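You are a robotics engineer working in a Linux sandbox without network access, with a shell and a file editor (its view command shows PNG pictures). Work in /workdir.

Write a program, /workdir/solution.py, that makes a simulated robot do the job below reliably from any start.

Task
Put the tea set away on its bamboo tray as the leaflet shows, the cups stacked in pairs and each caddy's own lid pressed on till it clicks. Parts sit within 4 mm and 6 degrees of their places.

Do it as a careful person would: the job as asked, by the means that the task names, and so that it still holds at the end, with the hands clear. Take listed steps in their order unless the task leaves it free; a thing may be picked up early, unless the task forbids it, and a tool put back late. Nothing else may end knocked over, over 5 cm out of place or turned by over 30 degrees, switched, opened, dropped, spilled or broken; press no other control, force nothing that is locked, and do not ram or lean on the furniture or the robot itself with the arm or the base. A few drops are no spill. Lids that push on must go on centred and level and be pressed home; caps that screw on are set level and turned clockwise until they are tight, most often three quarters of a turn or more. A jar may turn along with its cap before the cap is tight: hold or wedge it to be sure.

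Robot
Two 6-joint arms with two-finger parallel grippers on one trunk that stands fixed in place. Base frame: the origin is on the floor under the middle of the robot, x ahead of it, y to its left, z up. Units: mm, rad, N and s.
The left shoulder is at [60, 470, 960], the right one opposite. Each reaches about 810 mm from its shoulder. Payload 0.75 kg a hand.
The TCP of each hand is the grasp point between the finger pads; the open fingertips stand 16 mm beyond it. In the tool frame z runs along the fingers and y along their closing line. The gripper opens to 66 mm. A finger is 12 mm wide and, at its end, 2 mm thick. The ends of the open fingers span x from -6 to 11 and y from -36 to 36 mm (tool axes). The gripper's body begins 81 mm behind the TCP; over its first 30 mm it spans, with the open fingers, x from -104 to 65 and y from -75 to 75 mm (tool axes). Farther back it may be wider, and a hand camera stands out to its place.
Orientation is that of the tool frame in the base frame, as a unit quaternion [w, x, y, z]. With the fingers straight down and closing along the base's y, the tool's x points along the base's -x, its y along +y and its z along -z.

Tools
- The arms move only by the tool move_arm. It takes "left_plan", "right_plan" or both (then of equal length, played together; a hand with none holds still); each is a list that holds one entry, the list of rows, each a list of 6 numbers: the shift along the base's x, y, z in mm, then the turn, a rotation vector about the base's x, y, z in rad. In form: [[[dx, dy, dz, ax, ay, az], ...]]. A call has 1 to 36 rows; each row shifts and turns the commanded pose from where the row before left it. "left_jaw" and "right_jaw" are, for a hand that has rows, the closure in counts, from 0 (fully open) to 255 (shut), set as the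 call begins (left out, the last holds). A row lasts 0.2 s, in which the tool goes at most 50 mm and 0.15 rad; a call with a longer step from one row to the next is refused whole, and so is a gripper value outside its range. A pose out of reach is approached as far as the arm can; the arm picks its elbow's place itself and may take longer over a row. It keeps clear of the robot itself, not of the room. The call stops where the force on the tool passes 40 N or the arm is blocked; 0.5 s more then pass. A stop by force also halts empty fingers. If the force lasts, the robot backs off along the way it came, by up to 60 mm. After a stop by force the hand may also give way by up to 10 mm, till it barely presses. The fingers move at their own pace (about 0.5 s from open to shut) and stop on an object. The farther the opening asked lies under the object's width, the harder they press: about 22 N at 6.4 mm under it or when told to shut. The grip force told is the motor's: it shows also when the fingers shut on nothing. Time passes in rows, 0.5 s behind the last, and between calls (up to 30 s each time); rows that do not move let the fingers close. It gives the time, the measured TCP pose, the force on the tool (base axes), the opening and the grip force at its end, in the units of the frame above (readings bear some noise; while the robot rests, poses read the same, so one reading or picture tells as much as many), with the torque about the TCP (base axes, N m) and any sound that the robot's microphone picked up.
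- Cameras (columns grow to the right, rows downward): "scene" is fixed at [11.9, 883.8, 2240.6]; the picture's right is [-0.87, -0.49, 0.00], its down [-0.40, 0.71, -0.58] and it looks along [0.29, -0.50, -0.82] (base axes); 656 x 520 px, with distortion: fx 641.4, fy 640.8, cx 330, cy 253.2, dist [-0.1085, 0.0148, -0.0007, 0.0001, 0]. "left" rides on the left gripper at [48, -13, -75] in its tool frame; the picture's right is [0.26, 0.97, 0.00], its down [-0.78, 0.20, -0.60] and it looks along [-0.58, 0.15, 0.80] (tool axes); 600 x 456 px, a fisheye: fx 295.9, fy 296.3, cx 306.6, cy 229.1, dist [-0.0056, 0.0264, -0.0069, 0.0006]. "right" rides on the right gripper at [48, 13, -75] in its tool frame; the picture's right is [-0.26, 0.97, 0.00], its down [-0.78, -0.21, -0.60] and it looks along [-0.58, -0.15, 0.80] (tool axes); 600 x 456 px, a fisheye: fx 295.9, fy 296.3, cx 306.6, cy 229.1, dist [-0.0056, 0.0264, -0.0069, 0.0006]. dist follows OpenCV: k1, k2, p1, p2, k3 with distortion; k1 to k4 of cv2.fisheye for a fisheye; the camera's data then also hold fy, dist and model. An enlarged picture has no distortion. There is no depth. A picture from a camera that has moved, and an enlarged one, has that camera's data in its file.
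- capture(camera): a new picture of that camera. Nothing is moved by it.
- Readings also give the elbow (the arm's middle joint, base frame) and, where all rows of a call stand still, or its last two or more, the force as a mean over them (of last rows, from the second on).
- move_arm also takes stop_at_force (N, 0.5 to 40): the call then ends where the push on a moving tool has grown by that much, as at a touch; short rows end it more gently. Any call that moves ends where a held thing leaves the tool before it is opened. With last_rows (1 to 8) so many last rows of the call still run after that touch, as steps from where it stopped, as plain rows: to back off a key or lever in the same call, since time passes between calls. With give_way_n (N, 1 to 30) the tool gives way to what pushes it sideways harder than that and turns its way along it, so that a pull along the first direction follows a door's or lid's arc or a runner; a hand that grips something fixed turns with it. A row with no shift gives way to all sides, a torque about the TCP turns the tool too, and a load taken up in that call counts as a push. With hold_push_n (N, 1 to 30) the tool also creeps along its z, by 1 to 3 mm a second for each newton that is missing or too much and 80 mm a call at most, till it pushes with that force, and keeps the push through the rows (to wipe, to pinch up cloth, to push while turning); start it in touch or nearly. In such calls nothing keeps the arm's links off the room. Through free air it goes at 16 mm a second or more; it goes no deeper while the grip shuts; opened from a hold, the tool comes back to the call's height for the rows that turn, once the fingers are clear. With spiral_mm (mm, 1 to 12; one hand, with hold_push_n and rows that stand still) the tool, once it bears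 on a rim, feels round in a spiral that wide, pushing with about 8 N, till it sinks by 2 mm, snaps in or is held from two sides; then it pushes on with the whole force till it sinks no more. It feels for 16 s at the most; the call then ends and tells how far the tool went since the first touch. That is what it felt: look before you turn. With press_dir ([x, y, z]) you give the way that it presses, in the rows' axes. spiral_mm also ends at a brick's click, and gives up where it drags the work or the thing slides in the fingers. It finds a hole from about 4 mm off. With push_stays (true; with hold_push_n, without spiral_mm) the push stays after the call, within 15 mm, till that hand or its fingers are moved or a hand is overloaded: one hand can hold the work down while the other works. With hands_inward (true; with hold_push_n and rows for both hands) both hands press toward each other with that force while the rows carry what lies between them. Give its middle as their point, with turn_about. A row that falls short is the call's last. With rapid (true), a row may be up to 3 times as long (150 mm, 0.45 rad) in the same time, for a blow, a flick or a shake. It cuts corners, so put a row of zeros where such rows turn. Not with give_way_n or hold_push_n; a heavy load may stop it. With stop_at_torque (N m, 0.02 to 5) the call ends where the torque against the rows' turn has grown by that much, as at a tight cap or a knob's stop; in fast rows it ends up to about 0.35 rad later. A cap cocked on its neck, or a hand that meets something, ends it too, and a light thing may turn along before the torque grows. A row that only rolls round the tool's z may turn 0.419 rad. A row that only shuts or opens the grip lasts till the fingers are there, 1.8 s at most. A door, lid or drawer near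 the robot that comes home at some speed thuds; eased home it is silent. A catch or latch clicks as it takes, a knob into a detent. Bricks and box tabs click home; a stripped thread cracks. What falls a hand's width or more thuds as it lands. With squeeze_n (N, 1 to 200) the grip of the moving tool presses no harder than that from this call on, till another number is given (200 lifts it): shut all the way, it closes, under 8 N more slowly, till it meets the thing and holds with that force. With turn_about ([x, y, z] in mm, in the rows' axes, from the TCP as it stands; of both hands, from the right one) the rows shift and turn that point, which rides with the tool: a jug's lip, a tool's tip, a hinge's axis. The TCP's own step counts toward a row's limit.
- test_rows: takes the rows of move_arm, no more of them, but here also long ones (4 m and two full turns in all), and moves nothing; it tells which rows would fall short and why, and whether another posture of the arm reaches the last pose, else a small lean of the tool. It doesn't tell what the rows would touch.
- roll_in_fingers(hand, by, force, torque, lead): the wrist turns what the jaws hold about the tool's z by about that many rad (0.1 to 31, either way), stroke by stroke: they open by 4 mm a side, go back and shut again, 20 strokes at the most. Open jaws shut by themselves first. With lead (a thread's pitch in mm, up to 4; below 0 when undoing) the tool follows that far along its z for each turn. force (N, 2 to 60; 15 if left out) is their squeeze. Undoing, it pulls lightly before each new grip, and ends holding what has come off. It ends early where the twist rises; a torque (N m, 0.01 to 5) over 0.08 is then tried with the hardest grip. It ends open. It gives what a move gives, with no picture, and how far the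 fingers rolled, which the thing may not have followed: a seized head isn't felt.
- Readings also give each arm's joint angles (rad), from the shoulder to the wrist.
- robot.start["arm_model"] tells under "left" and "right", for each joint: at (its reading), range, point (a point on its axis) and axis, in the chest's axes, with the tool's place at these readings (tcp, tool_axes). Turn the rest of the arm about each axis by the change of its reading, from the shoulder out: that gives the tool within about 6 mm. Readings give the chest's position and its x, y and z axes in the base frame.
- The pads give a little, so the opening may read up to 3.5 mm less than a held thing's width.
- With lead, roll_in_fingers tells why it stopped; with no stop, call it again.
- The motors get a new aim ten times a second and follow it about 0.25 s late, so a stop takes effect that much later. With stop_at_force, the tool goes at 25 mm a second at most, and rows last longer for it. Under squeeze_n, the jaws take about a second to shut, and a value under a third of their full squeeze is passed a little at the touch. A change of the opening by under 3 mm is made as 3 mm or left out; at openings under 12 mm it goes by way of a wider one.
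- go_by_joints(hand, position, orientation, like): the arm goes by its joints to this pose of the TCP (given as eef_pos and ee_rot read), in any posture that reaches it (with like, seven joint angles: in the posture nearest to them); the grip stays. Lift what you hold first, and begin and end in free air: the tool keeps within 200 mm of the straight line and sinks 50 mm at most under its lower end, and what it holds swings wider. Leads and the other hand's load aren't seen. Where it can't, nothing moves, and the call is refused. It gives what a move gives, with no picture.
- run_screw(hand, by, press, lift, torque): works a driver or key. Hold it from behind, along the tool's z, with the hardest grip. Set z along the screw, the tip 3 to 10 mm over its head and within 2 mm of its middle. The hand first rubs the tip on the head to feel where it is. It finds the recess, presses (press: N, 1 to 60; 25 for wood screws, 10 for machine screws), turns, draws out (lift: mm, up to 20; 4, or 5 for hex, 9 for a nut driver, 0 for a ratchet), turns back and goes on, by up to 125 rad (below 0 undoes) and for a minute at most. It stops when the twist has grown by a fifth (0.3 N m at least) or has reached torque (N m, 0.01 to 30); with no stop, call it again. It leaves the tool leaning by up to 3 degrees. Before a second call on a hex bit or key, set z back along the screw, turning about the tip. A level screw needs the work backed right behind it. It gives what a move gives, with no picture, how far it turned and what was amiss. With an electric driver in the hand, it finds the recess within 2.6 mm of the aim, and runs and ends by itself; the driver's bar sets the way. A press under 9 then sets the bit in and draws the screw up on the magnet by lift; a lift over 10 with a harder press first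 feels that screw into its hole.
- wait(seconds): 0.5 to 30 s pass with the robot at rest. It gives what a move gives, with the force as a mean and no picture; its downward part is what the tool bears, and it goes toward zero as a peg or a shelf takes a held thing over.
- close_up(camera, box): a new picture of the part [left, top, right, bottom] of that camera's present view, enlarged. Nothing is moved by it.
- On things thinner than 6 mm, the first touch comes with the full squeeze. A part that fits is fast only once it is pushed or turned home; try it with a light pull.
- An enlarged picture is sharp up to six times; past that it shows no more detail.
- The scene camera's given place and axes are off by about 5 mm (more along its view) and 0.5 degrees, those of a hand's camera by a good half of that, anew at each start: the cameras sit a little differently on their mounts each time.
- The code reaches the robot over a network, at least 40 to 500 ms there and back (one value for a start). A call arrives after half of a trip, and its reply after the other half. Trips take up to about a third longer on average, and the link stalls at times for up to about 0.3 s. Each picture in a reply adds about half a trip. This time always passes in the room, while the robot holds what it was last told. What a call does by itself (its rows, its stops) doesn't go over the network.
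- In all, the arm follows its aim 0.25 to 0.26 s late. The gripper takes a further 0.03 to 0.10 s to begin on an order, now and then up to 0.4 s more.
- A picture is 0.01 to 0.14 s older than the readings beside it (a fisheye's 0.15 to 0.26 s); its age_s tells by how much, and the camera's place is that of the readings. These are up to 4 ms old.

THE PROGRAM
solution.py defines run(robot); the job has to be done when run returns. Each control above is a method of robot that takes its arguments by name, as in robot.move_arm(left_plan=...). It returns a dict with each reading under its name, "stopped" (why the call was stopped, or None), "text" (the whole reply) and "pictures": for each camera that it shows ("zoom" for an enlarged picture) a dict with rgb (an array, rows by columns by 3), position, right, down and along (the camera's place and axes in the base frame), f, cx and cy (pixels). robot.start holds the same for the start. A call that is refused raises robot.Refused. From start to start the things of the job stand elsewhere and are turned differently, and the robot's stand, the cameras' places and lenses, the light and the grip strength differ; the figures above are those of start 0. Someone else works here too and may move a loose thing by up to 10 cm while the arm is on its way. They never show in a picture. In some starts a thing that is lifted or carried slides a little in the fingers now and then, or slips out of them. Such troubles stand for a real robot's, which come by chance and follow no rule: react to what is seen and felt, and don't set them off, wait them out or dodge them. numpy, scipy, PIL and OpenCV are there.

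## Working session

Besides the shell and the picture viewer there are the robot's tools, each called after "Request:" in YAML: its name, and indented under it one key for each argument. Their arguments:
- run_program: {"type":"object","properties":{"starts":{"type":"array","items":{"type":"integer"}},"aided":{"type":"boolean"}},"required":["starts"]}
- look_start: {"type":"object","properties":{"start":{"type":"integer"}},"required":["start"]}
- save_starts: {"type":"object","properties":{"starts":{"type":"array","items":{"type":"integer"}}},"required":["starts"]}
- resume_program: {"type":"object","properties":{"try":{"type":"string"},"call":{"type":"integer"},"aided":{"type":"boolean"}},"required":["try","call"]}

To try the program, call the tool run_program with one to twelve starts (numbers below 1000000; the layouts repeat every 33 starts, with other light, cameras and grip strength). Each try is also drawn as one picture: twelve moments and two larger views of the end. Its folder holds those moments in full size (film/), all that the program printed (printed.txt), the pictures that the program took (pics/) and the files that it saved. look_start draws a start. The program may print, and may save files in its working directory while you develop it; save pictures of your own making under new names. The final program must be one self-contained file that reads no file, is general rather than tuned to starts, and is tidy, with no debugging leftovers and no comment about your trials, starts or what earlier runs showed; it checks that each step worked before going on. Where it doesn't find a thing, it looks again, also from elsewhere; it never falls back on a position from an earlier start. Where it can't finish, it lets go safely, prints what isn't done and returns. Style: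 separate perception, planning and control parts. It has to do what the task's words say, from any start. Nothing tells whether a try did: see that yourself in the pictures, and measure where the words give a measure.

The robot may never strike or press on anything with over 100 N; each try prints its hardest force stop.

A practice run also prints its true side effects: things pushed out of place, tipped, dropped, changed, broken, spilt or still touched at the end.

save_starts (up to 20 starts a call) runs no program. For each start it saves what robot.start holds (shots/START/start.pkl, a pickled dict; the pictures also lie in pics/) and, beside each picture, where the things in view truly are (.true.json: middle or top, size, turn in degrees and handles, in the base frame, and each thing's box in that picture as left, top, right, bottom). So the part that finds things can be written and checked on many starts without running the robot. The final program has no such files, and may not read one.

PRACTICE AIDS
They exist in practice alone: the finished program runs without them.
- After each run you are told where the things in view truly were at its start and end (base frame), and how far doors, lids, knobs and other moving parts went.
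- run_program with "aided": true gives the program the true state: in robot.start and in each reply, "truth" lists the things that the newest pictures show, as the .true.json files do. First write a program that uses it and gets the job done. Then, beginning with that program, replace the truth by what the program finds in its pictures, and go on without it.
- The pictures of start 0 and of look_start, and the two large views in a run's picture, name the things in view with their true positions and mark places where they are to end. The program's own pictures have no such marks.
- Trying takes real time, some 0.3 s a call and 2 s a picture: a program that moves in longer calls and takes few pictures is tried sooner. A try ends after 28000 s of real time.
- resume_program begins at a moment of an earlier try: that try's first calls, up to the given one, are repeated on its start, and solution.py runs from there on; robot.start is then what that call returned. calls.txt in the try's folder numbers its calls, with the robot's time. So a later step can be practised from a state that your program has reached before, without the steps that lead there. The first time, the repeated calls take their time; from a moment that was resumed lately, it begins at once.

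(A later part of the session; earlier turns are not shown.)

Request:
run_program:
  starts: [9001,9004,9007,9010,9013,9016,9019,9022,9025,9028,9031,9002]

```text
start 9001: the program ran to its end; ended at 838 s after 448 calls; force stops 0; side effects: none; picture: runs/035_start9001/film.png
truly, at the start (base frame, mm): bamboo tea tray middle [512.0, -119.0, 753.0], turned -88.0 degrees; small clay pot middle [586.0, 94.0, 765.0], turned 76.0 degrees; steel infuser middle [439.0, 205.0, 759.0], turned -152.0 degrees; clay pot lid middle [571.0, 204.0, 753.0], turned 16.0 degrees; small pitcher middle [293.0, 160.0, 771.0], turned 55.0 degrees; tasting cup middle [473.0, 80.0, 756.0], turned 133.0 degrees; tasting cup middle [319.0, 16.0, 756.0], turned -172.0 degrees; tasting cup middle [310.0, -360.0, 756.0], turned -14.0 degrees; tasting cup middle [564.0, -359.0, 756.0], turned -91.0 degrees; green caddy middle [736.0, -307.0, 771.0], turned -74.0 degrees; red caddy middle [318.0, -139.0, 771.0], turned 16.0 degrees; green caddy lid middle [428.0, -352.0, 748.0], turned 14.0 degrees; red caddy lid middle [500.0, -334.0, 748.0], turned 91.0 degrees; battery candle middle [388.0, 315.0, 775.0], turned -90.0 degrees; candle cup middle [373.0, 385.0, 757.0], turned -90.0 degrees
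truly, at the end (base frame, mm): bamboo tea tray middle [511.0, -119.0, 753.0], turned -88.0 degrees; small clay pot middle [548.0, -63.0, 775.0], turned -91.0 degrees; steel infuser middle [548.0, -63.0, 789.0], turned 149.0 degrees; clay pot lid middle [549.0, -64.0, 816.0], turned -40.0 degrees; small pitcher middle [551.0, -183.0, 781.0], turned -86.0 degrees; tasting cup middle [466.0, -93.0, 790.0], turned 148.0 degrees; tasting cup middle [464.0, -30.0, 766.0], turned 173.0 degrees; tasting cup middle [464.0, -30.0, 790.0], turned 60.0 degrees; tasting cup middle [467.0, -93.0, 766.0], turned -58.0 degrees; green caddy middle [468.0, -155.0, 781.0], turned -14.0 degrees; red caddy middle [470.0, -214.0, 781.0], turned -6.0 degrees; green caddy lid middle [468.0, -155.0, 808.0], turned 35.0 degrees; red caddy lid middle [470.0, -214.0, 808.0], turned 111.0 degrees; gourd finial middle [308.0, 425.0, 759.0], turned -90.0 degrees; battery candle middle [388.0, 315.0, 775.0], turned -90.0 degrees; candle cup middle [373.0, 385.0, 757.0], turned -90.0 degrees
The tea set is put away.

start 9004: the program ran to its end; ended at 784 s after 413 calls; force stops 0; side effects: none; picture: runs/035_start9004/film.png
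truly, at the start (base frame, mm): bamboo tea tray middle [493.0, 195.0, 753.0], turned -90.0 degrees; small clay pot middle [429.0, 470.0, 765.0], turned -55.0 degrees; steel infuser middle [597.0, 370.0, 759.0], turned -109.0 degrees; clay pot lid middle [631.0, 108.0, 753.0], turned 170.0 degrees; small pitcher middle [326.0, 446.0, 771.0], turned -6.0 degrees; tasting cup middle [326.0, 333.0, 756.0], turned 37.0 degrees; tasting cup middle [340.0, 153.0, 756.0], turned -69.0 degrees; tasting cup middle [339.0, 228.0, 756.0], turned 3.0 degrees; tasting cup middle [319.0, 68.0, 756.0], turned -14.0 degrees; green caddy middle [385.0, -99.0, 771.0], turned -5.0 degrees; red caddy middle [604.0, -35.0, 771.0], turned 17.0 degrees; green caddy lid middle [467.0, -57.0, 748.0], turned 8.0 degrees; red caddy lid middle [314.0, -60.0, 748.0], turned 116.0 degrees
truly, at the end (base frame, mm): bamboo tea tray middle [493.0, 195.0, 753.0], turned -90.0 degrees; small clay pot middle [531.0, 251.0, 775.0], turned -89.0 degrees; steel infuser middle [532.0, 249.0, 789.0], turned -145.0 degrees; clay pot lid middle [533.0, 249.0, 816.0], turned -113.0 degrees; small pitcher middle [531.0, 131.0, 781.0], turned -90.0 degrees; tasting cup middle [450.0, 286.0, 790.0], turned 37.0 degrees; tasting cup middle [450.0, 223.0, 766.0], turned -51.0 degrees; tasting cup middle [449.0, 286.0, 766.0], turned 26.0 degrees; tasting cup middle [450.0, 223.0, 790.0], turned -2.0 degrees; green caddy middle [449.0, 163.0, 781.0], turned -30.0 degrees; red caddy middle [448.0, 103.0, 781.0], turned 38.0 degrees; green caddy lid middle [449.0, 163.0, 808.0], turned 56.0 degrees; red caddy lid middle [448.0, 103.0, 808.0], turned 140.0 degrees
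The tea set is put away.

start 9007: the program ran to its end; ended at 854 s after 445 calls; force stops 0; side effects: none; picture: runs/035_start9007/film.png
truly, at the start (base frame, mm): bamboo tea tray middle [523.0, -93.0, 753.0], turned -105.0 degrees; small clay pot middle [571.0, 158.0, 765.0], turned 152.0 degrees; steel infuser middle [451.0, 107.0, 759.0], turned -110.0 degrees; clay pot lid middle [605.0, 264.0, 753.0], turned 52.0 degrees; small pitcher middle [387.0, 224.0, 771.0], turned 107.0 degrees; tasting cup middle [436.0, 298.0, 756.0], turned 175.0 degrees; tasting cup middle [292.0, -264.0, 756.0], turned 121.0 degrees; tasting cup middle [358.0, 141.0, 756.0], turned 174.0 degrees; tasting cup middle [324.0, -71.0, 756.0], turned -66.0 degrees; green caddy middle [305.0, -161.0, 771.0], turned -101.0 degrees; red caddy middle [491.0, -287.0, 771.0], turned -53.0 degrees; green caddy lid middle [388.0, -302.0, 748.0], turned -150.0 degrees; red caddy lid middle [573.0, -314.0, 748.0], turned 21.0 degrees; battery candle middle [388.0, 365.0, 775.0], turned -90.0 degrees
truly, at the end (base frame, mm): bamboo tea tray middle [523.0, -93.0, 753.0], turned -105.0 degrees; small clay pot middle [575.0, -48.0, 775.0], turned -105.0 degrees; steel infuser middle [575.0, -49.0, 789.0], turned -125.0 degrees; clay pot lid middle [575.0, -49.0, 816.0], turned -12.0 degrees; small pitcher middle [542.0, -165.0, 781.0], turned -106.0 degrees; tasting cup middle [505.0, 5.0, 790.0], turned 93.0 degrees; tasting cup middle [490.0, -53.0, 790.0], turned 130.0 degrees; tasting cup middle [505.0, 6.0, 766.0], turned 134.0 degrees; tasting cup middle [489.0, -54.0, 766.0], turned -74.0 degrees; green caddy middle [472.0, -113.0, 781.0], turned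 -104.0 degrees; red caddy middle [457.0, -170.0, 781.0], turned -26.0 degrees; green caddy lid middle [472.0, -113.0, 808.0], turned -135.0 degrees; red caddy lid middle [457.0, -170.0, 808.0], turned 53.0 degrees; gourd finial middle [308.0, 475.0, 759.0], turned -90.0 degrees; battery candle middle [388.0, 365.0, 775.0], turned -90.0 degrees; candle cup middle [373.0, 435.0, 757.0], turned -90.0 degrees
The tea set is put away.

start 9010: the program ran to its end; ended at 1036 s after 499 calls; force stops 0; side effects: none; picture: runs/035_start9010/film.png
truly, at the start (base frame, mm): bamboo tea tray middle [493.0, -55.0, 753.0], turned -90.0 degrees; small clay pot middle [564.0, 199.0, 765.0], turned -28.0 degrees; steel infuser middle [433.0, 174.0, 759.0], turned -12.0 degrees; clay pot lid middle [546.0, 293.0, 753.0], turned 9.0 degrees; small pitcher middle [337.0, 130.0, 771.0], turned -76.0 degrees; tasting cup middle [329.0, 260.0, 756.0], turned 90.0 degrees; tasting cup middle [359.0, -152.0, 756.0], turned -11.0 degrees; tasting cup middle [621.0, -76.0, 756.0], turned 154.0 degrees; tasting cup middle [323.0, 46.0, 756.0], turned 115.0 degrees; green caddy middle [329.0, -284.0, 771.0], turned 147.0 degrees; red caddy middle [542.0, -297.0, 771.0], turned -26.0 degrees; green caddy lid middle [444.0, -253.0, 748.0], turned 77.0 degrees; red caddy lid middle [665.0, -368.0, 748.0], turned -12.0 degrees; battery candle middle [388.0, 365.0, 775.0], turned -90.0 degrees; candle cup middle [373.0, 435.0, 757.0], turned -90.0 degrees
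truly, at the end (base frame, mm): bamboo tea tray middle [493.0, -55.0, 753.0], turned -90.0 degrees; small clay pot middle [532.0, 0.0, 775.0], turned -90.0 degrees; steel infuser middle [531.0, -1.0, 789.0], turned -60.0 degrees; clay pot lid middle [532.0, -1.0, 816.0], turned -57.0 degrees; small pitcher middle [530.0, -120.0, 781.0], turned -89.0 degrees; tasting cup middle [451.0, 36.0, 790.0], turned 56.0 degrees; tasting cup middle [450.0, -26.0, 766.0], turned -4.0 degrees; tasting cup middle [451.0, -25.0, 790.0], turned -136.0 degrees; tasting cup middle [450.0, 36.0, 766.0], turned 127.0 degrees; green caddy middle [450.0, -87.0, 781.0], turned 172.0 degrees; red caddy middle [449.0, -147.0, 781.0], turned 5.0 degrees; green caddy lid middle [450.0, -87.0, 808.0], turned 88.0 degrees; red caddy lid middle [449.0, -147.0, 808.0], turned 24.0 degrees; gourd finial middle [308.0, 475.0, 759.0], turned -90.0 degrees; battery candle middle [388.0, 365.0, 775.0], turned -90.0 degrees; candle cup middle [373.0, 435.0, 757.0], turned -90.0 degrees
Taking stock again: stopped in row 5 (left hand): the held thing left the tool; the commanded pose is now the measured one
The tea set is put away.

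start 9013: the program ran to its end; ended at 1141 s after 582 calls; force stops 0; side effects: none; picture: runs/035_start9013/film.png
truly, at the start (base frame, mm): bamboo tea tray middle [531.0, 19.0, 753.0], turned 81.0 degrees; small clay pot middle [657.0, 278.0, 765.0], turned -122.0 degrees; steel infuser middle [475.0, 203.0, 759.0], turned -14.0 degrees; clay pot lid middle [512.0, 284.0, 753.0], turned 117.0 degrees; small pitcher middle [376.0, 243.0, 771.0], turned -7.0 degrees; tasting cup middle [346.0, 93.0, 756.0], turned -178.0 degrees; tasting cup middle [343.0, 11.0, 756.0], turned 2.0 degrees; tasting cup middle [377.0, -71.0, 756.0], turned 101.0 degrees; tasting cup middle [351.0, -271.0, 756.0], turned 16.0 degrees; green caddy middle [308.0, -113.0, 771.0], turned 0.0 degrees; red caddy middle [576.0, -177.0, 771.0], turned 92.0 degrees; green caddy lid middle [562.0, -291.0, 748.0], turned -165.0 degrees; red caddy lid middle [427.0, -254.0, 748.0], turned 137.0 degrees; battery candle middle [388.0, 415.0, 775.0], turned -90.0 degrees; candle cup middle [373.0, 485.0, 757.0], turned -90.0 degrees; lantern roof middle [528.0, 490.0, 772.0], turned -80.0 degrees
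truly, at the end (base frame, mm): bamboo tea tray middle [531.0, 19.0, 753.0], turned 81.0 degrees; small clay pot middle [486.0, -31.0, 775.0], turned 81.0 degrees; steel infuser middle [487.0, -29.0, 789.0], turned 13.0 degrees; clay pot lid middle [486.0, -29.0, 816.0], turned 132.0 degrees; small pitcher middle [505.0, 89.0, 781.0], turned 81.0 degrees; tasting cup middle [572.0, -14.0, 790.0], turned 143.0 degrees; tasting cup middle [560.0, -78.0, 766.0], turned -25.0 degrees; tasting cup middle [560.0, -78.0, 790.0], turned 128.0 degrees; tasting cup middle [571.0, -15.0, 766.0], turned -36.0 degrees; green caddy middle [580.0, 46.0, 781.0], turned 35.0 degrees; red caddy middle [589.0, 103.0, 781.0], turned 143.0 degrees; green caddy lid middle [580.0, 46.0, 808.0], turned -108.0 degrees; red caddy lid middle [589.0, 103.0, 808.0], turned -161.0 degrees; battery candle middle [388.0, 415.0, 775.0], turned -90.0 degrees; gourd finial middle [308.0, 525.0, 759.0], turned -90.0 degrees; candle cup middle [373.0, 485.0, 757.0], turned -90.0 degrees
Taking stock again: the green lid is not where it was
Taking stock again: the green lid is not where it was
The tea set is put away.

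start 9016: the program ran to its end; ended at 892 s after 443 calls; force stops 0; side effects: none; picture: runs/035_start9016/film.png
truly, at the start (base frame, mm): bamboo tea tray middle [543.0, 45.0, 753.0], turned -90.0 degrees; small clay pot middle [598.0, 352.0, 765.0], turned -11.0 degrees; steel infuser middle [480.0, 359.0, 759.0], turned 71.0 degrees; clay pot lid middle [520.0, 261.0, 753.0], turned -122.0 degrees; small pitcher middle [381.0, 176.0, 771.0], turned 20.0 degrees; tasting cup middle [651.0, 246.0, 756.0], turned -92.0 degrees; tasting cup middle [325.0, 72.0, 756.0], turned -63.0 degrees; tasting cup middle [403.0, 72.0, 756.0], turned -34.0 degrees; tasting cup middle [397.0, -64.0, 756.0], turned 70.0 degrees; green caddy middle [671.0, 157.0, 771.0], turned -98.0 degrees; red caddy middle [691.0, -193.0, 771.0], turned -144.0 degrees; green caddy lid middle [519.0, -230.0, 748.0], turned -45.0 degrees; red caddy lid middle [499.0, -140.0, 748.0], turned 21.0 degrees; battery candle middle [438.0, 465.0, 775.0], turned -90.0 degrees; candle cup middle [423.0, 535.0, 757.0], turned -90.0 degrees
truly, at the end (base frame, mm): bamboo tea tray middle [543.0, 45.0, 753.0], turned -90.0 degrees; small clay pot middle [582.0, 101.0, 775.0], turned -88.0 degrees; steel infuser middle [583.0, 100.0, 789.0], turned 11.0 degrees; clay pot lid middle [583.0, 100.0, 816.0], turned -105.0 degrees; small pitcher middle [580.0, -19.0, 781.0], turned -91.0 degrees; tasting cup middle [499.0, 137.0, 790.0], turned -117.0 degrees; tasting cup middle [500.0, 136.0, 766.0], turned -51.0 degrees; tasting cup middle [500.0, 73.0, 766.0], turned -27.0 degrees; tasting cup middle [499.0, 72.0, 790.0], turned 88.0 degrees; green caddy middle [498.0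, 13.0, 781.0], turned -153.0 degrees; red caddy middle [499.0, -48.0, 781.0], turned -108.0 degrees; green caddy lid middle [498.0, 13.0, 808.0], turned -63.0 degrees; red caddy lid middle [499.0, -48.0, 808.0], turned 22.0 degrees; battery candle middle [438.0, 465.0, 775.0], turned -90.0 degrees
The tea set is put away.

start 9019: the program ran to its end; ended at 1000 s after 493 calls; force stops 0; side effects: none; picture: runs/035_start9019/film.png
truly, at the start (base frame, mm): bamboo tea tray middle [459.0, -96.0, 753.0], turned -88.0 degrees; small clay pot middle [541.0, 204.0, 765.0], turned 98.0 degrees; steel infuser middle [599.0, 93.0, 759.0], turned 88.0 degrees; clay pot lid middle [307.0, 52.0, 753.0], turned 144.0 degrees; small pitcher middle [305.0, 136.0, 771.0], turned 159.0 degrees; tasting cup middle [388.0, 145.0, 756.0], turned 177.0 degrees; tasting cup middle [318.0, -170.0, 756.0], turned -124.0 degrees; tasting cup middle [608.0, -177.0, 756.0], turned -173.0 degrees; tasting cup middle [314.0, -272.0, 756.0], turned 15.0 degrees; green caddy middle [580.0, -325.0, 771.0], turned 116.0 degrees; red caddy middle [492.0, -348.0, 771.0], turned 122.0 degrees; green caddy lid middle [678.0, -393.0, 748.0], turned -46.0 degrees; red caddy lid middle [409.0, -293.0, 748.0], turned 130.0 degrees; battery candle middle [388.0, 315.0, 775.0], turned -90.0 degrees; candle cup middle [373.0, 385.0, 757.0], turned -90.0 degrees; leaflet middle [784.0, -42.0, 873.0], turned -80.0 degrees
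truly, at the end (base frame, mm): bamboo tea tray middle [459.0, -96.0, 753.0], turned -88.0 degrees; small clay pot middle [496.0, -39.0, 775.0], turned -87.0 degrees; steel infuser middle [497.0, -39.0, 789.0], turned 67.0 degrees; clay pot lid middle [497.0, -38.0, 816.0], turned 111.0 degrees; small pitcher middle [500.0, -159.0, 781.0], turned -88.0 degrees; tasting cup middle [413.0, -5.0, 790.0], turned 169.0 degrees; tasting cup middle [412.0, -6.0, 766.0], turned -121.0 degrees; tasting cup middle [415.0, -71.0, 790.0], turned -158.0 degrees; tasting cup middle [415.0, -70.0, 766.0], turned 30.0 degrees; green caddy middle [417.0, -131.0, 781.0], turned 168.0 degrees; red caddy middle [419.0, -190.0, 781.0], turned 143.0 degrees; green caddy lid middle [417.0, -131.0, 808.0], turned -7.0 degrees; red caddy lid middle [419.0, -190.0, 808.0], turned 134.0 degrees; gourd finial middle [308.0, 425.0, 759.0], turned -90.0 degrees; battery candle middle [388.0, 315.0, 775.0], turned -90.0 degrees; candle cup middle [373.0, 385.0, 757.0], turned -90.0 degrees
The tea set is put away.

start 9022: the program ran to its end; ended at 1183 s after 584 calls; force stops 0; side effects: none; picture: runs/035_start9022/film.png
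truly, at the start (base frame, mm): bamboo tea tray middle [578.0, 63.0, 753.0], turned 96.0 degrees; small clay pot middle [711.0, 356.0, 765.0], turned 76.0 degrees; steel infuser middle [417.0, 69.0, 759.0], turned -63.0 degrees; clay pot lid middle [313.0, 144.0, 753.0], turned -132.0 degrees; small pitcher middle [438.0, 266.0, 771.0], turned 115.0 degrees; tasting cup middle [593.0, 265.0, 756.0], turned -97.0 degrees; tasting cup middle [396.0, -36.0, 756.0], turned 54.0 degrees; tasting cup middle [401.0, 354.0, 756.0], turned -65.0 degrees; tasting cup middle [295.0, -138.0, 756.0], turned -155.0 degrees; green caddy middle [636.0, -165.0, 771.0], turned -1.0 degrees; red caddy middle [464.0, -127.0, 771.0], turned 91.0 degrees; green caddy lid middle [384.0, -164.0, 748.0], turned 85.0 degrees; red caddy lid middle [546.0, -171.0, 748.0], turned -45.0 degrees
truly, at the end (base frame, mm): bamboo tea tray middle [548.0, 62.0, 753.0], turned 96.0 degrees; small clay pot middle [516.0, 2.0, 775.0], turned 95.0 degrees; steel infuser middle [515.0, 3.0, 789.0], turned -94.0 degrees; clay pot lid middle [516.0, 2.0, 816.0], turned -73.0 degrees; small pitcher middle [503.0, 123.0, 781.0], turned 96.0 degrees; tasting cup middle [594.0, 38.0, 790.0], turned -148.0 degrees; tasting cup middle [601.0, -23.0, 790.0], turned 85.0 degrees; tasting cup middle [594.0, 38.0, 766.0], turned -137.0 degrees; tasting cup middle [602.0, -23.0, 766.0], turned 151.0 degrees; green caddy middle [589.0, 99.0, 781.0], turned 19.0 degrees; red caddy middle [582.0, 160.0, 781.0], turned 114.0 degrees; green caddy lid middle [589.0, 99.0, 808.0], turned 85.0 degrees; red caddy lid middle [582.0, 160.0, 808.0], turned 9.0 degrees; battery candle middle [438.0, 465.0, 775.0], turned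 -90.0 degrees; gourd finial middle [358.0, 575.0, 759.0], turned -90.0 degrees
The tea set is put away.

start 9025: the program ran to its end; ended at 843 s after 483 calls; force stops 0; side effects: none; picture: runs/035_start9025/film.png
truly, at the start (base frame, mm): bamboo tea tray middle [513.0, -67.0, 753.0], turned -88.0 degrees; small clay pot middle [620.0, 273.0, 765.0], turned 98.0 degrees; steel infuser middle [438.0, 236.0, 759.0], turned -6.0 degrees; clay pot lid middle [436.0, 165.0, 753.0], turned 83.0 degrees; small pitcher middle [332.0, 194.0, 771.0], turned -143.0 degrees; tasting cup middle [326.0, 72.0, 756.0], turned -16.0 degrees; tasting cup middle [370.0, -29.0, 756.0], turned -77.0 degrees; tasting cup middle [283.0, -23.0, 756.0], turned -19.0 degrees; tasting cup middle [382.0, -158.0, 756.0], turned -68.0 degrees; green caddy middle [569.0, -289.0, 771.0], turned -158.0 degrees; red caddy middle [315.0, -255.0, 771.0], turned -69.0 degrees; green caddy lid middle [463.0, -276.0, 748.0], turned 160.0 degrees; red caddy lid middle [291.0, -116.0, 748.0], turned 75.0 degrees; battery candle middle [388.0, 365.0, 775.0], turned -90.0 degrees
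truly, at the end (base frame, mm): bamboo tea tray middle [514.0, -68.0, 753.0], turned -88.0 degrees; small clay pot middle [551.0, -12.0, 775.0], turned -89.0 degrees; steel infuser middle [551.0, -13.0, 789.0], turned -70.0 degrees; clay pot lid middle [551.0, -14.0, 816.0], turned 118.0 degrees; small pitcher middle [553.0, -132.0, 781.0], turned -88.0 degrees; tasting cup middle [468.0, 21.0, 766.0], turned -7.0 degrees; tasting cup middle [468.0, 20.0, 790.0], turned -68.0 degrees; tasting cup middle [469.0, -41.0, 790.0], turned -10.0 degrees; tasting cup middle [468.0, -42.0, 766.0], turned -65.0 degrees; green caddy middle [472.0, -102.0, 781.0], turned -112.0 degrees; red caddy middle [471.0, -162.0, 781.0], turned -42.0 degrees; green caddy lid middle [472.0, -102.0, 808.0], turned -180.0 degrees; red caddy lid middle [471.0, -162.0, 808.0], turned 66.0 degrees; gourd finial middle [308.0, 475.0, 759.0], turned -90.0 degrees; battery candle middle [388.0, 365.0, 775.0], turned -90.0 degrees; candle cup middle [373.0, 435.0, 757.0], turned -90.0 degrees
The tea set is put away.

start 9028: the program ran to its end; ended at 935 s after 429 calls; force stops 0; side effects: none; picture: runs/035_start9028/film.png
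truly, at the start (base frame, mm): bamboo tea tray middle [521.0, 82.0, 753.0], turned -84.0 degrees; small clay pot middle [575.0, 296.0, 765.0], turned -56.0 degrees; steel infuser middle [370.0, 170.0, 759.0], turned -42.0 degrees; clay pot lid middle [324.0, 462.0, 753.0], turned -100.0 degrees; small pitcher middle [413.0, 306.0, 771.0], turned 114.0 degrees; tasting cup middle [533.0, 411.0, 756.0], turned -153.0 degrees; tasting cup middle [360.0, 58.0, 756.0], turned -105.0 degrees; tasting cup middle [288.0, -30.0, 756.0], turned -93.0 degrees; tasting cup middle [623.0, -98.0, 756.0], turned -175.0 degrees; green caddy middle [323.0, -194.0, 771.0], turned 174.0 degrees; red caddy middle [430.0, -127.0, 771.0], turned 21.0 degrees; green caddy lid middle [373.0, -16.0, 748.0], turned -16.0 degrees; red caddy lid middle [526.0, -156.0, 748.0], turned -128.0 degrees; battery candle middle [388.0, 515.0, 775.0], turned -90.0 degrees; candle cup middle [373.0, 585.0, 757.0], turned -90.0 degrees; leaflet middle [774.0, 64.0, 873.0], turned -87.0 degrees
truly, at the end (base frame, mm): bamboo tea tray middle [521.0, 83.0, 753.0], turned -85.0 degrees; small clay pot middle [554.0, 143.0, 775.0], turned -85.0 degrees; steel infuser middle [555.0, 143.0, 789.0], turned -30.0 degrees; clay pot lid middle [554.0, 143.0, 816.0], turned 175.0 degrees; small pitcher middle [566.0, 23.0, 781.0], turned -83.0 degrees; tasting cup middle [468.0, 171.0, 766.0], turned 175.0 degrees; tasting cup middle [475.0, 108.0, 766.0], turned -89.0 degrees; tasting cup middle [467.0, 170.0, 790.0], turned -84.0 degrees; tasting cup middle [476.0, 108.0, 790.0], turned -134.0 degrees; green caddy middle [479.0, 47.0, 781.0], turned 149.0 degrees; red caddy middle [485.0, -15.0, 781.0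], turned 27.0 degrees; green caddy lid middle [479.0, 47.0, 808.0], turned -5.0 degrees; red caddy lid middle [485.0, -15.0, 808.0], turned -116.0 degrees; battery candle middle [388.0, 515.0, 775.0], turned -90.0 degrees; gourd finial middle [308.0, 625.0, 759.0], turned -90.0 degrees; candle cup middle [373.0, 585.0, 757.0], turned -90.0 degrees
The tea set is put away.

start 9031: the program ran to its end; ended at 1133 s after 622 calls; force stops 0; side effects: none; picture: runs/035_start9031/film.png
truly, at the start (base frame, mm): bamboo tea tray middle [581.0, -49.0, 753.0], turned -82.0 degrees; small clay pot middle [607.0, 156.0, 765.0], turned -95.0 degrees; steel infuser middle [399.0, -27.0, 759.0], turned 107.0 degrees; clay pot lid middle [400.0, 176.0, 753.0], turned 128.0 degrees; small pitcher middle [396.0, 87.0, 771.0], turned 5.0 degrees; tasting cup middle [620.0, 299.0, 756.0], turned -10.0 degrees; tasting cup middle [297.0, 154.0, 756.0], turned 94.0 degrees; tasting cup middle [516.0, 183.0, 756.0], turned -93.0 degrees; tasting cup middle [316.0, -129.0, 756.0], turned 51.0 degrees; green caddy middle [597.0, -289.0, 771.0], turned 149.0 degrees; red caddy middle [505.0, -297.0, 771.0], turned 151.0 degrees; green caddy lid middle [414.0, -329.0, 748.0], turned -36.0 degrees; red caddy lid middle [421.0, -107.0, 748.0], turned 65.0 degrees; battery candle middle [438.0, 365.0, 775.0], turned -90.0 degrees; candle cup middle [423.0, 435.0, 757.0], turned -90.0 degrees; gourd finial middle [358.0, 475.0, 759.0], turned -90.0 degrees
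truly, at the end (base frame, mm): bamboo tea tray middle [575.0, -51.0, 753.0], turned -84.0 degrees; small clay pot middle [608.0, 7.0, 775.0], turned -88.0 degrees; steel infuser middle [608.0, 6.0, 789.0], turned 85.0 degrees; clay pot lid middle [609.0, 5.0, 816.0], turned 171.0 degrees; small pitcher middle [620.0, -112.0, 781.0], turned -83.0 degrees; tasting cup middle [522.0, 35.0, 790.0], turned -33.0 degrees; tasting cup middle [528.0, -29.0, 790.0], turned 53.0 degrees; tasting cup middle [522.0, 34.0, 766.0], turned -122.0 degrees; tasting cup middle [528.0, -29.0, 766.0], turned -2.0 degrees; green caddy middle [534.0, -90.0, 781.0], turned -167.0 degrees; red caddy middle [540.0, -149.0, 781.0], turned -173.0 degrees; green caddy lid middle [534.0, -90.0, 808.0], turned 19.0 degrees; red caddy lid middle [540.0, -149.0, 808.0], turned 54.0 degrees; gourd finial middle [358.0, 475.0, 759.0], turned -90.0 degrees; battery candle middle [438.0, 365.0, 775.0], turned -90.0 degrees; candle cup middle [423.0, 435.0, 757.0], turned -90.0 degrees
Taking stock again: the pot is not where it was
The tea set is put away.

start 9002: the program ran to its end; ended at 913 s after 456 calls; force stops 0; side effects: none; picture: runs/035_start9002/film.png
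truly, at the start (base frame, mm): bamboo tea tray middle [541.0, -6.0, 753.0], turned -87.0 degrees; small clay pot middle [784.0, 302.0, 765.0], turned -169.0 degrees; steel infuser middle [536.0, 273.0, 759.0], turned -64.0 degrees; clay pot lid middle [624.0, 197.0, 753.0], turned -27.0 degrees; small pitcher middle [376.0, 360.0, 771.0], turned -30.0 degrees; tasting cup middle [383.0, 222.0, 756.0], turned 154.0 degrees; tasting cup middle [370.0, 139.0, 756.0], turned 97.0 degrees; tasting cup middle [368.0, 56.0, 756.0], turned 41.0 degrees; tasting cup middle [373.0, -196.0, 756.0], turned -45.0 degrees; green caddy middle [465.0, -262.0, 771.0], turned 26.0 degrees; red caddy middle [618.0, -259.0, 771.0], turned 13.0 degrees; green caddy lid middle [376.0, -114.0, 748.0], turned 77.0 degrees; red caddy lid middle [545.0, -214.0, 748.0], turned 144.0 degrees; battery candle middle [438.0, 465.0, 775.0], turned -90.0 degrees; candle cup middle [423.0, 535.0, 757.0], turned -90.0 degrees
truly, at the end (base frame, mm): bamboo tea tray middle [541.0, -6.0, 753.0], turned -87.0 degrees; small clay pot middle [576.0, 51.0, 775.0], turned -85.0 degrees; steel infuser middle [577.0, 51.0, 789.0], turned -114.0 degrees; clay pot lid middle [577.0, 51.0, 816.0], turned -42.0 degrees; small pitcher middle [583.0, -70.0, 781.0], turned -85.0 degrees; tasting cup middle [496.0, 19.0, 790.0], turned 108.0 degrees; tasting cup middle [492.0, 83.0, 766.0], turned 97.0 degrees; tasting cup middle [496.0, 19.0, 766.0], turned 50.0 degrees; tasting cup middle [493.0, 82.0, 790.0], turned 22.0 degrees; green caddy middle [499.0, -43.0, 781.0], turned 34.0 degrees; red caddy middle [501.0, -103.0, 781.0], turned 44.0 degrees; green caddy lid middle [499.0, -43.0, 808.0], turned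 97.0 degrees; red caddy lid middle [501.0, -103.0, 808.0], turned 153.0 degrees; battery candle middle [438.0, 465.0, 775.0], turned -90.0 degrees; gourd finial middle [358.0, 575.0, 759.0], turned -90.0 degrees
The tea set is put away.
```

```bash
cd /workdir; cmp solution.py runs/035_start9002/solution.py && echo same; python - <<'EOF'
import numpy as np
# tray x,y,yaw; pot x,y,yaw; infuser; pot lid; pitcher x,y,yaw; 4 cups; green, red, green lid, red lid
D={9001:[(511,-119,-88),(548,-63,-91),(548,-63),(549,-64),(551,-183,-86),(466,-93),(464,-30),(464,-30),(467,-93),(468,-155),(470,-214)],
9004:[(493,195,-90),(531,251,-89),(532,249),(533,249),(531,131,-90),(450,286),(450,223),(449,286),(450,223),(449,163),(448,103)],
9007:[(523,-93,-105),(575,-48,-105),(575,-49),(575,-49),(542,-165,-106),(505,5),(490,-53),(505,6),(489,-54),(472,-113),(457,-170)],
9010:[(493,-55,-90),(532,0,-90),(531,-1),(532,-1),(530,-120,-89),(451,36),(450,-26),(451,-25),(450,36),(450,-87),(449,-147)],
9013:[(531,19,81),(486,-31,81),(487,-29),(486,-29),(505,89,81),(572,-14),(560,-78),(560,-78),(571,-15),(580,46),(589,103)],
9016:[(543,45,-90),(582,101,-88),(583,100),(583,100),(580,-19,-91),(499,137),(500,136),(500,73),(499,72),(498,13),(499,-48)],
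9019:[(459,-96,-88),(496,-39,-87),(497,-39),(497,-38),(500,-159,-88),(413,-5),(412,-6),(415,-71),(415,-70),(417,-131),(419,-190)],
9022:[(548,62,96),(516,2,95),(515,3),(516,2),(503,123,96),(594,38),(601,-23),(594,38),(602,-23),(589,99),(582,160)],
9025:[(514,-68,-88),(551,-12,-89),(551,-13),(551,-14),(553,-132,-88),(468,21),(468,20),(469,-41),(468,-42),(472,-102),(471,-162)],
9028:[(521,83,-85),(554,143,-85),(555,143),(554,143),(566,23,-83),(468,171),(475,108),(467,170),(476,108),(479,47),(485,-15)],
9031:[(575,-51,-84),(608,7,-88),(608,6),(609,5),(620,-112,-83),(522,35),(528,-29),(522,34),(528,-29),(534,-90),(540,-149)],
9002:[(541,-6,-87),(576,51,-85),(577,51),(577,51),(583,-70,-85),(496,19),(492,83),(496,19),(493,82),(499,-43),(501,-103)]}
R={'pot':(-55.1,38.1),'pit':(65.1,38),'c1':(-90.9,-44.1),'c2':(-27.9,-44.1),'g':(33.1,-44.1),'r':(93.3,-44.1)}
for s,v in D.items():
    x,y,a=v[0]; c,n=np.cos(np.radians(a)),np.sin(np.radians(a)); loc=lambda p:np.array([c*(p[0]-x)+n*(p[1]-y),-n*(p[0]-x)+c*(p[1]-y)])
    d=lambda p,*k:min(np.linalg.norm(loc(p)-R[j]) for j in k)
    e=[d(v[1],'pot'),d(v[2],'pot'),d(v[3],'pot'),d(v[4],'pit'),*[d(p,'c1','c2') for p in v[5:9]],d(v[9],'g'),d(v[10],'r')]
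    print(s,np.round(e,1),'max %.1f'%max(e),'turns',v[1][2]-a,v[4][2]-a)
EOF
```

```text
same
9001 [0.9 0.9 2.3 0.4 0.3 0.4 0.4 1.1 1.4 0.3] max 2.3 turns -3 2
9004 [0.9 1.4 2.2 1.1 1.1 1.1 0.1 1.1 1.1 1.6] max 2.2 turns 1 0
9007 [1.9 1.1 1.1 1.1 1.6 2.9 1.1 1.5 0.6 1.9] max 2.9 turns 0 -1
9010 [0.9 1.1 1.4 1.  2.1 1.6 3.  1.1 1.6 1.3] max 3.0 turns 0 1
9013 [2.  2.3 1.3 1.4 2.3 0.5 0.5 0.9 1.2 1.3] max 2.3 turns 0 0
9016 [1.3 1.9 1.9 1.5 1.1 1.1 1.1 0.9 1.4 0.3] max 1.9 turns 2 -1
9019 [1.  1.9 2.4 1.1 2.1 0.7 1.7 1.1 1.  1.1] max 2.4 turns 1 0
9022 [1.2 0.9 1.2 0.5 1.2 0.9 1.2 1.  0.8 0.6] max 1.2 turns -1 0
9025 [0.9 1.6 2.5 1.3 1.3 1.8 0.7 1.  1.1 2.3] max 2.5 turns -1 0
9028 [1.8 2.  1.8 2.1 1.7 1.1 2.2 1.7 1.3 1.2] max 2.2 turns 0 2
9031 [1.2 2.  3.4 0.5 0.4 1.2 0.9 1.2 1.6 1.1] max 3.4 turns -4 1
9002 [0.2 0.8 0.8 1.2 0.7 0.6 0.7 0.9 1.7 1.7] max 1.7 turns 2 2
```

View /workdir/runs/035_start9013/film.png

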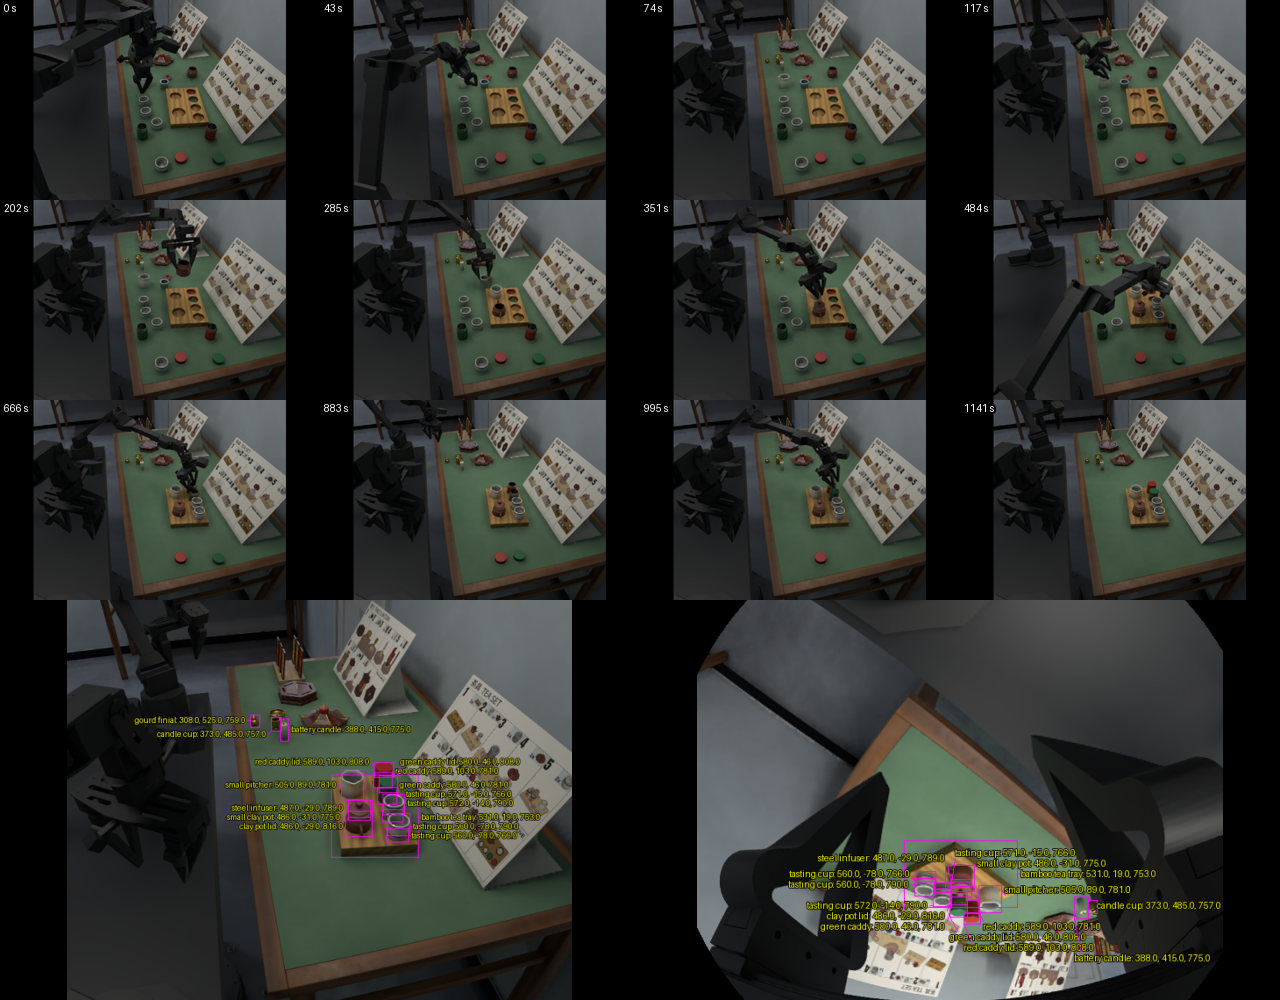

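```bash
cd /workdir && grep -n -v "move_arm$\|capture$" runs/035_start9010/calls.txt | head; python - <<'EOF'
import glob,cv2,numpy as np,re
L=[l.split() for l in open('/workdir/runs/035_start9010/calls.txt') if re.match(r'\d',l)]
t=[float(l[1]) for l in L]; gaps=[(L[i][0],t[i],round(t[i]-t[i-1])) for i in range(1,len(t)) if t[i]-t[i-1]>14]; print(gaps)
print([f.split('/')[-1][:-4] for f in sorted(glob.glob('/workdir/runs/035_start9010/pics/*.png'))][30:110])
EOF
```

```text
[('61', 206.4, 35), ('292', 646.9, 19), ('301', 693.5, 22)]
['082_left', '085_left', '090_left', '097_left', '100_left', '102_left', '116_left', '121_left', '125_right', '127_right', '133_right', '136_right', '138_right', '144_right', '148_right', '151_left', '155_left', '161_left', '163_left', '169_left', '179_left', '184_left', '186_left', '190_left', '197_left', '199_left', '203_left', '212_left', '216_left', '218_left', '220_left', '226_left', '228_left', '230_left', '239_left', '242_left', '245_right', '249_right', '258_right', '260_right', '263_right', '274_right', '277_right', '280_left', '283_left', '290_left', '296_left', '298_left', '300_left', '303_left', '305_left', '307_left', '309_left', '311_left', '314_left', '317_right', '319_right', '321_right', '323_right', '325_right', '328_right', '330_right', '332_right', '334_right', '337_right', '340_left', '342_left', '344_left', '347_left', '352_left', '359_left', '361_left', '364_left', '372_left', '376_left', '379_right', '382_right', '387_right', '389_right', '392_right']
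```

View /workdir/runs/035_start9010/film.png

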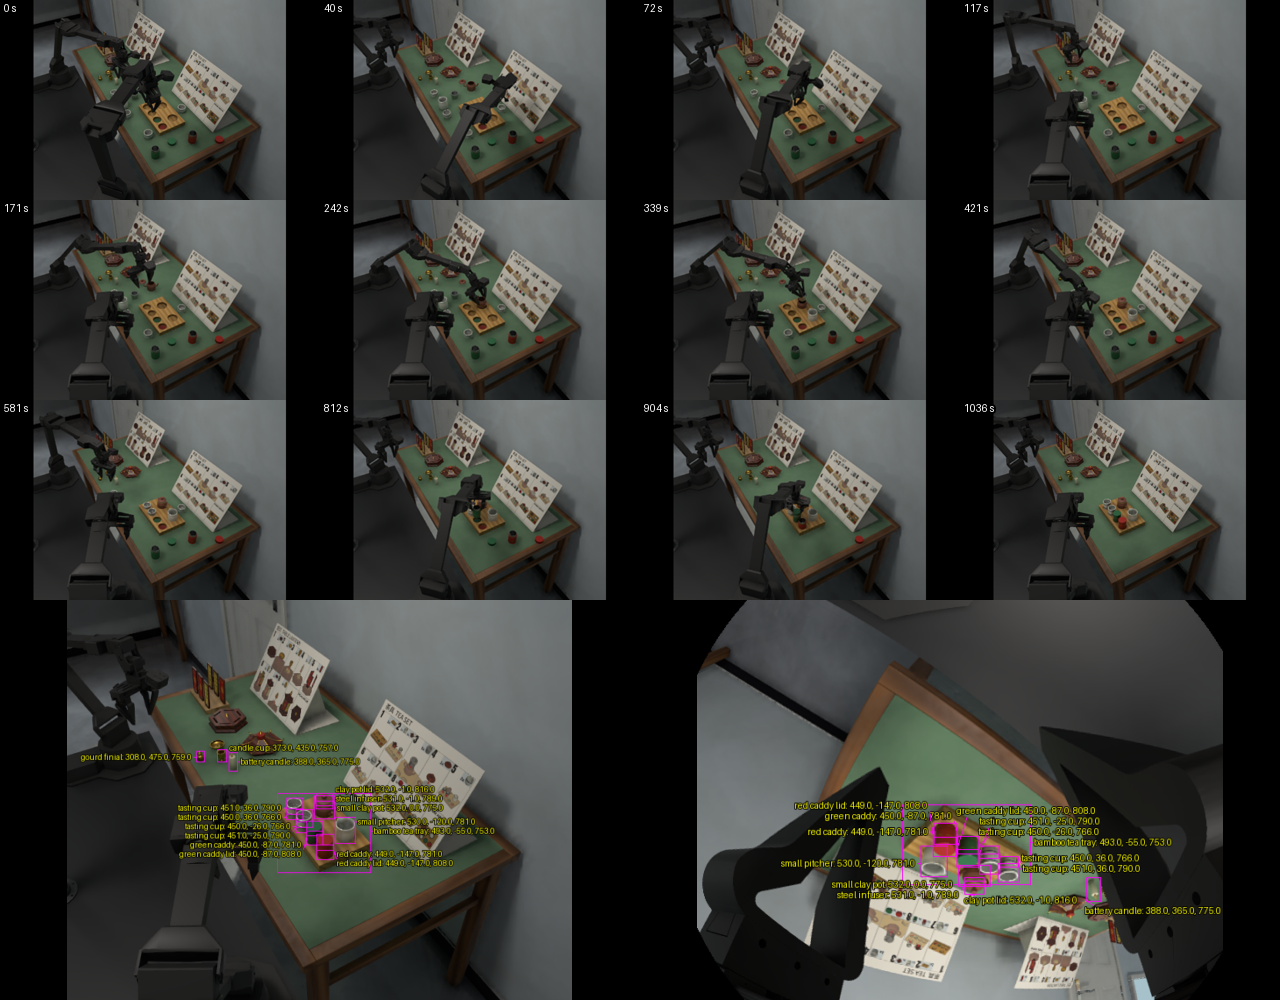

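```bash
cd /workdir && python - <<'EOF'
import cv2,numpy as np
ims=[cv2.resize(cv2.imread('/workdir/runs/035_start9010/pics/%s_left.png'%n),None,fx=.55,fy=.55,interpolation=cv2.INTER_AREA) for n in (280,283,290,340,344)]
cv2.imwrite('/workdir/view/a.png',np.hstack(ims))
EOF
ls -la solution.py; cmp solution.py bak/src_035/solution.py && echo final-unchanged
```

```text
-rw-r--r-- 1 agent agent 125116 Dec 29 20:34 solution.py
final-unchanged
```

View /workdir/view/a.png

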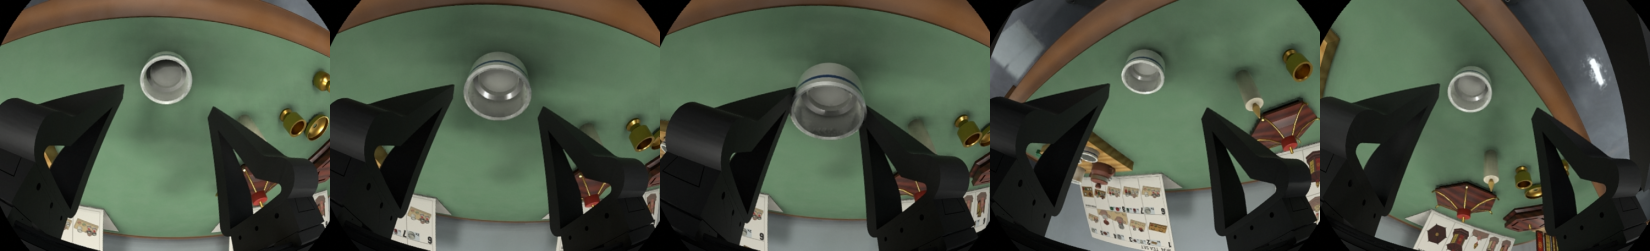

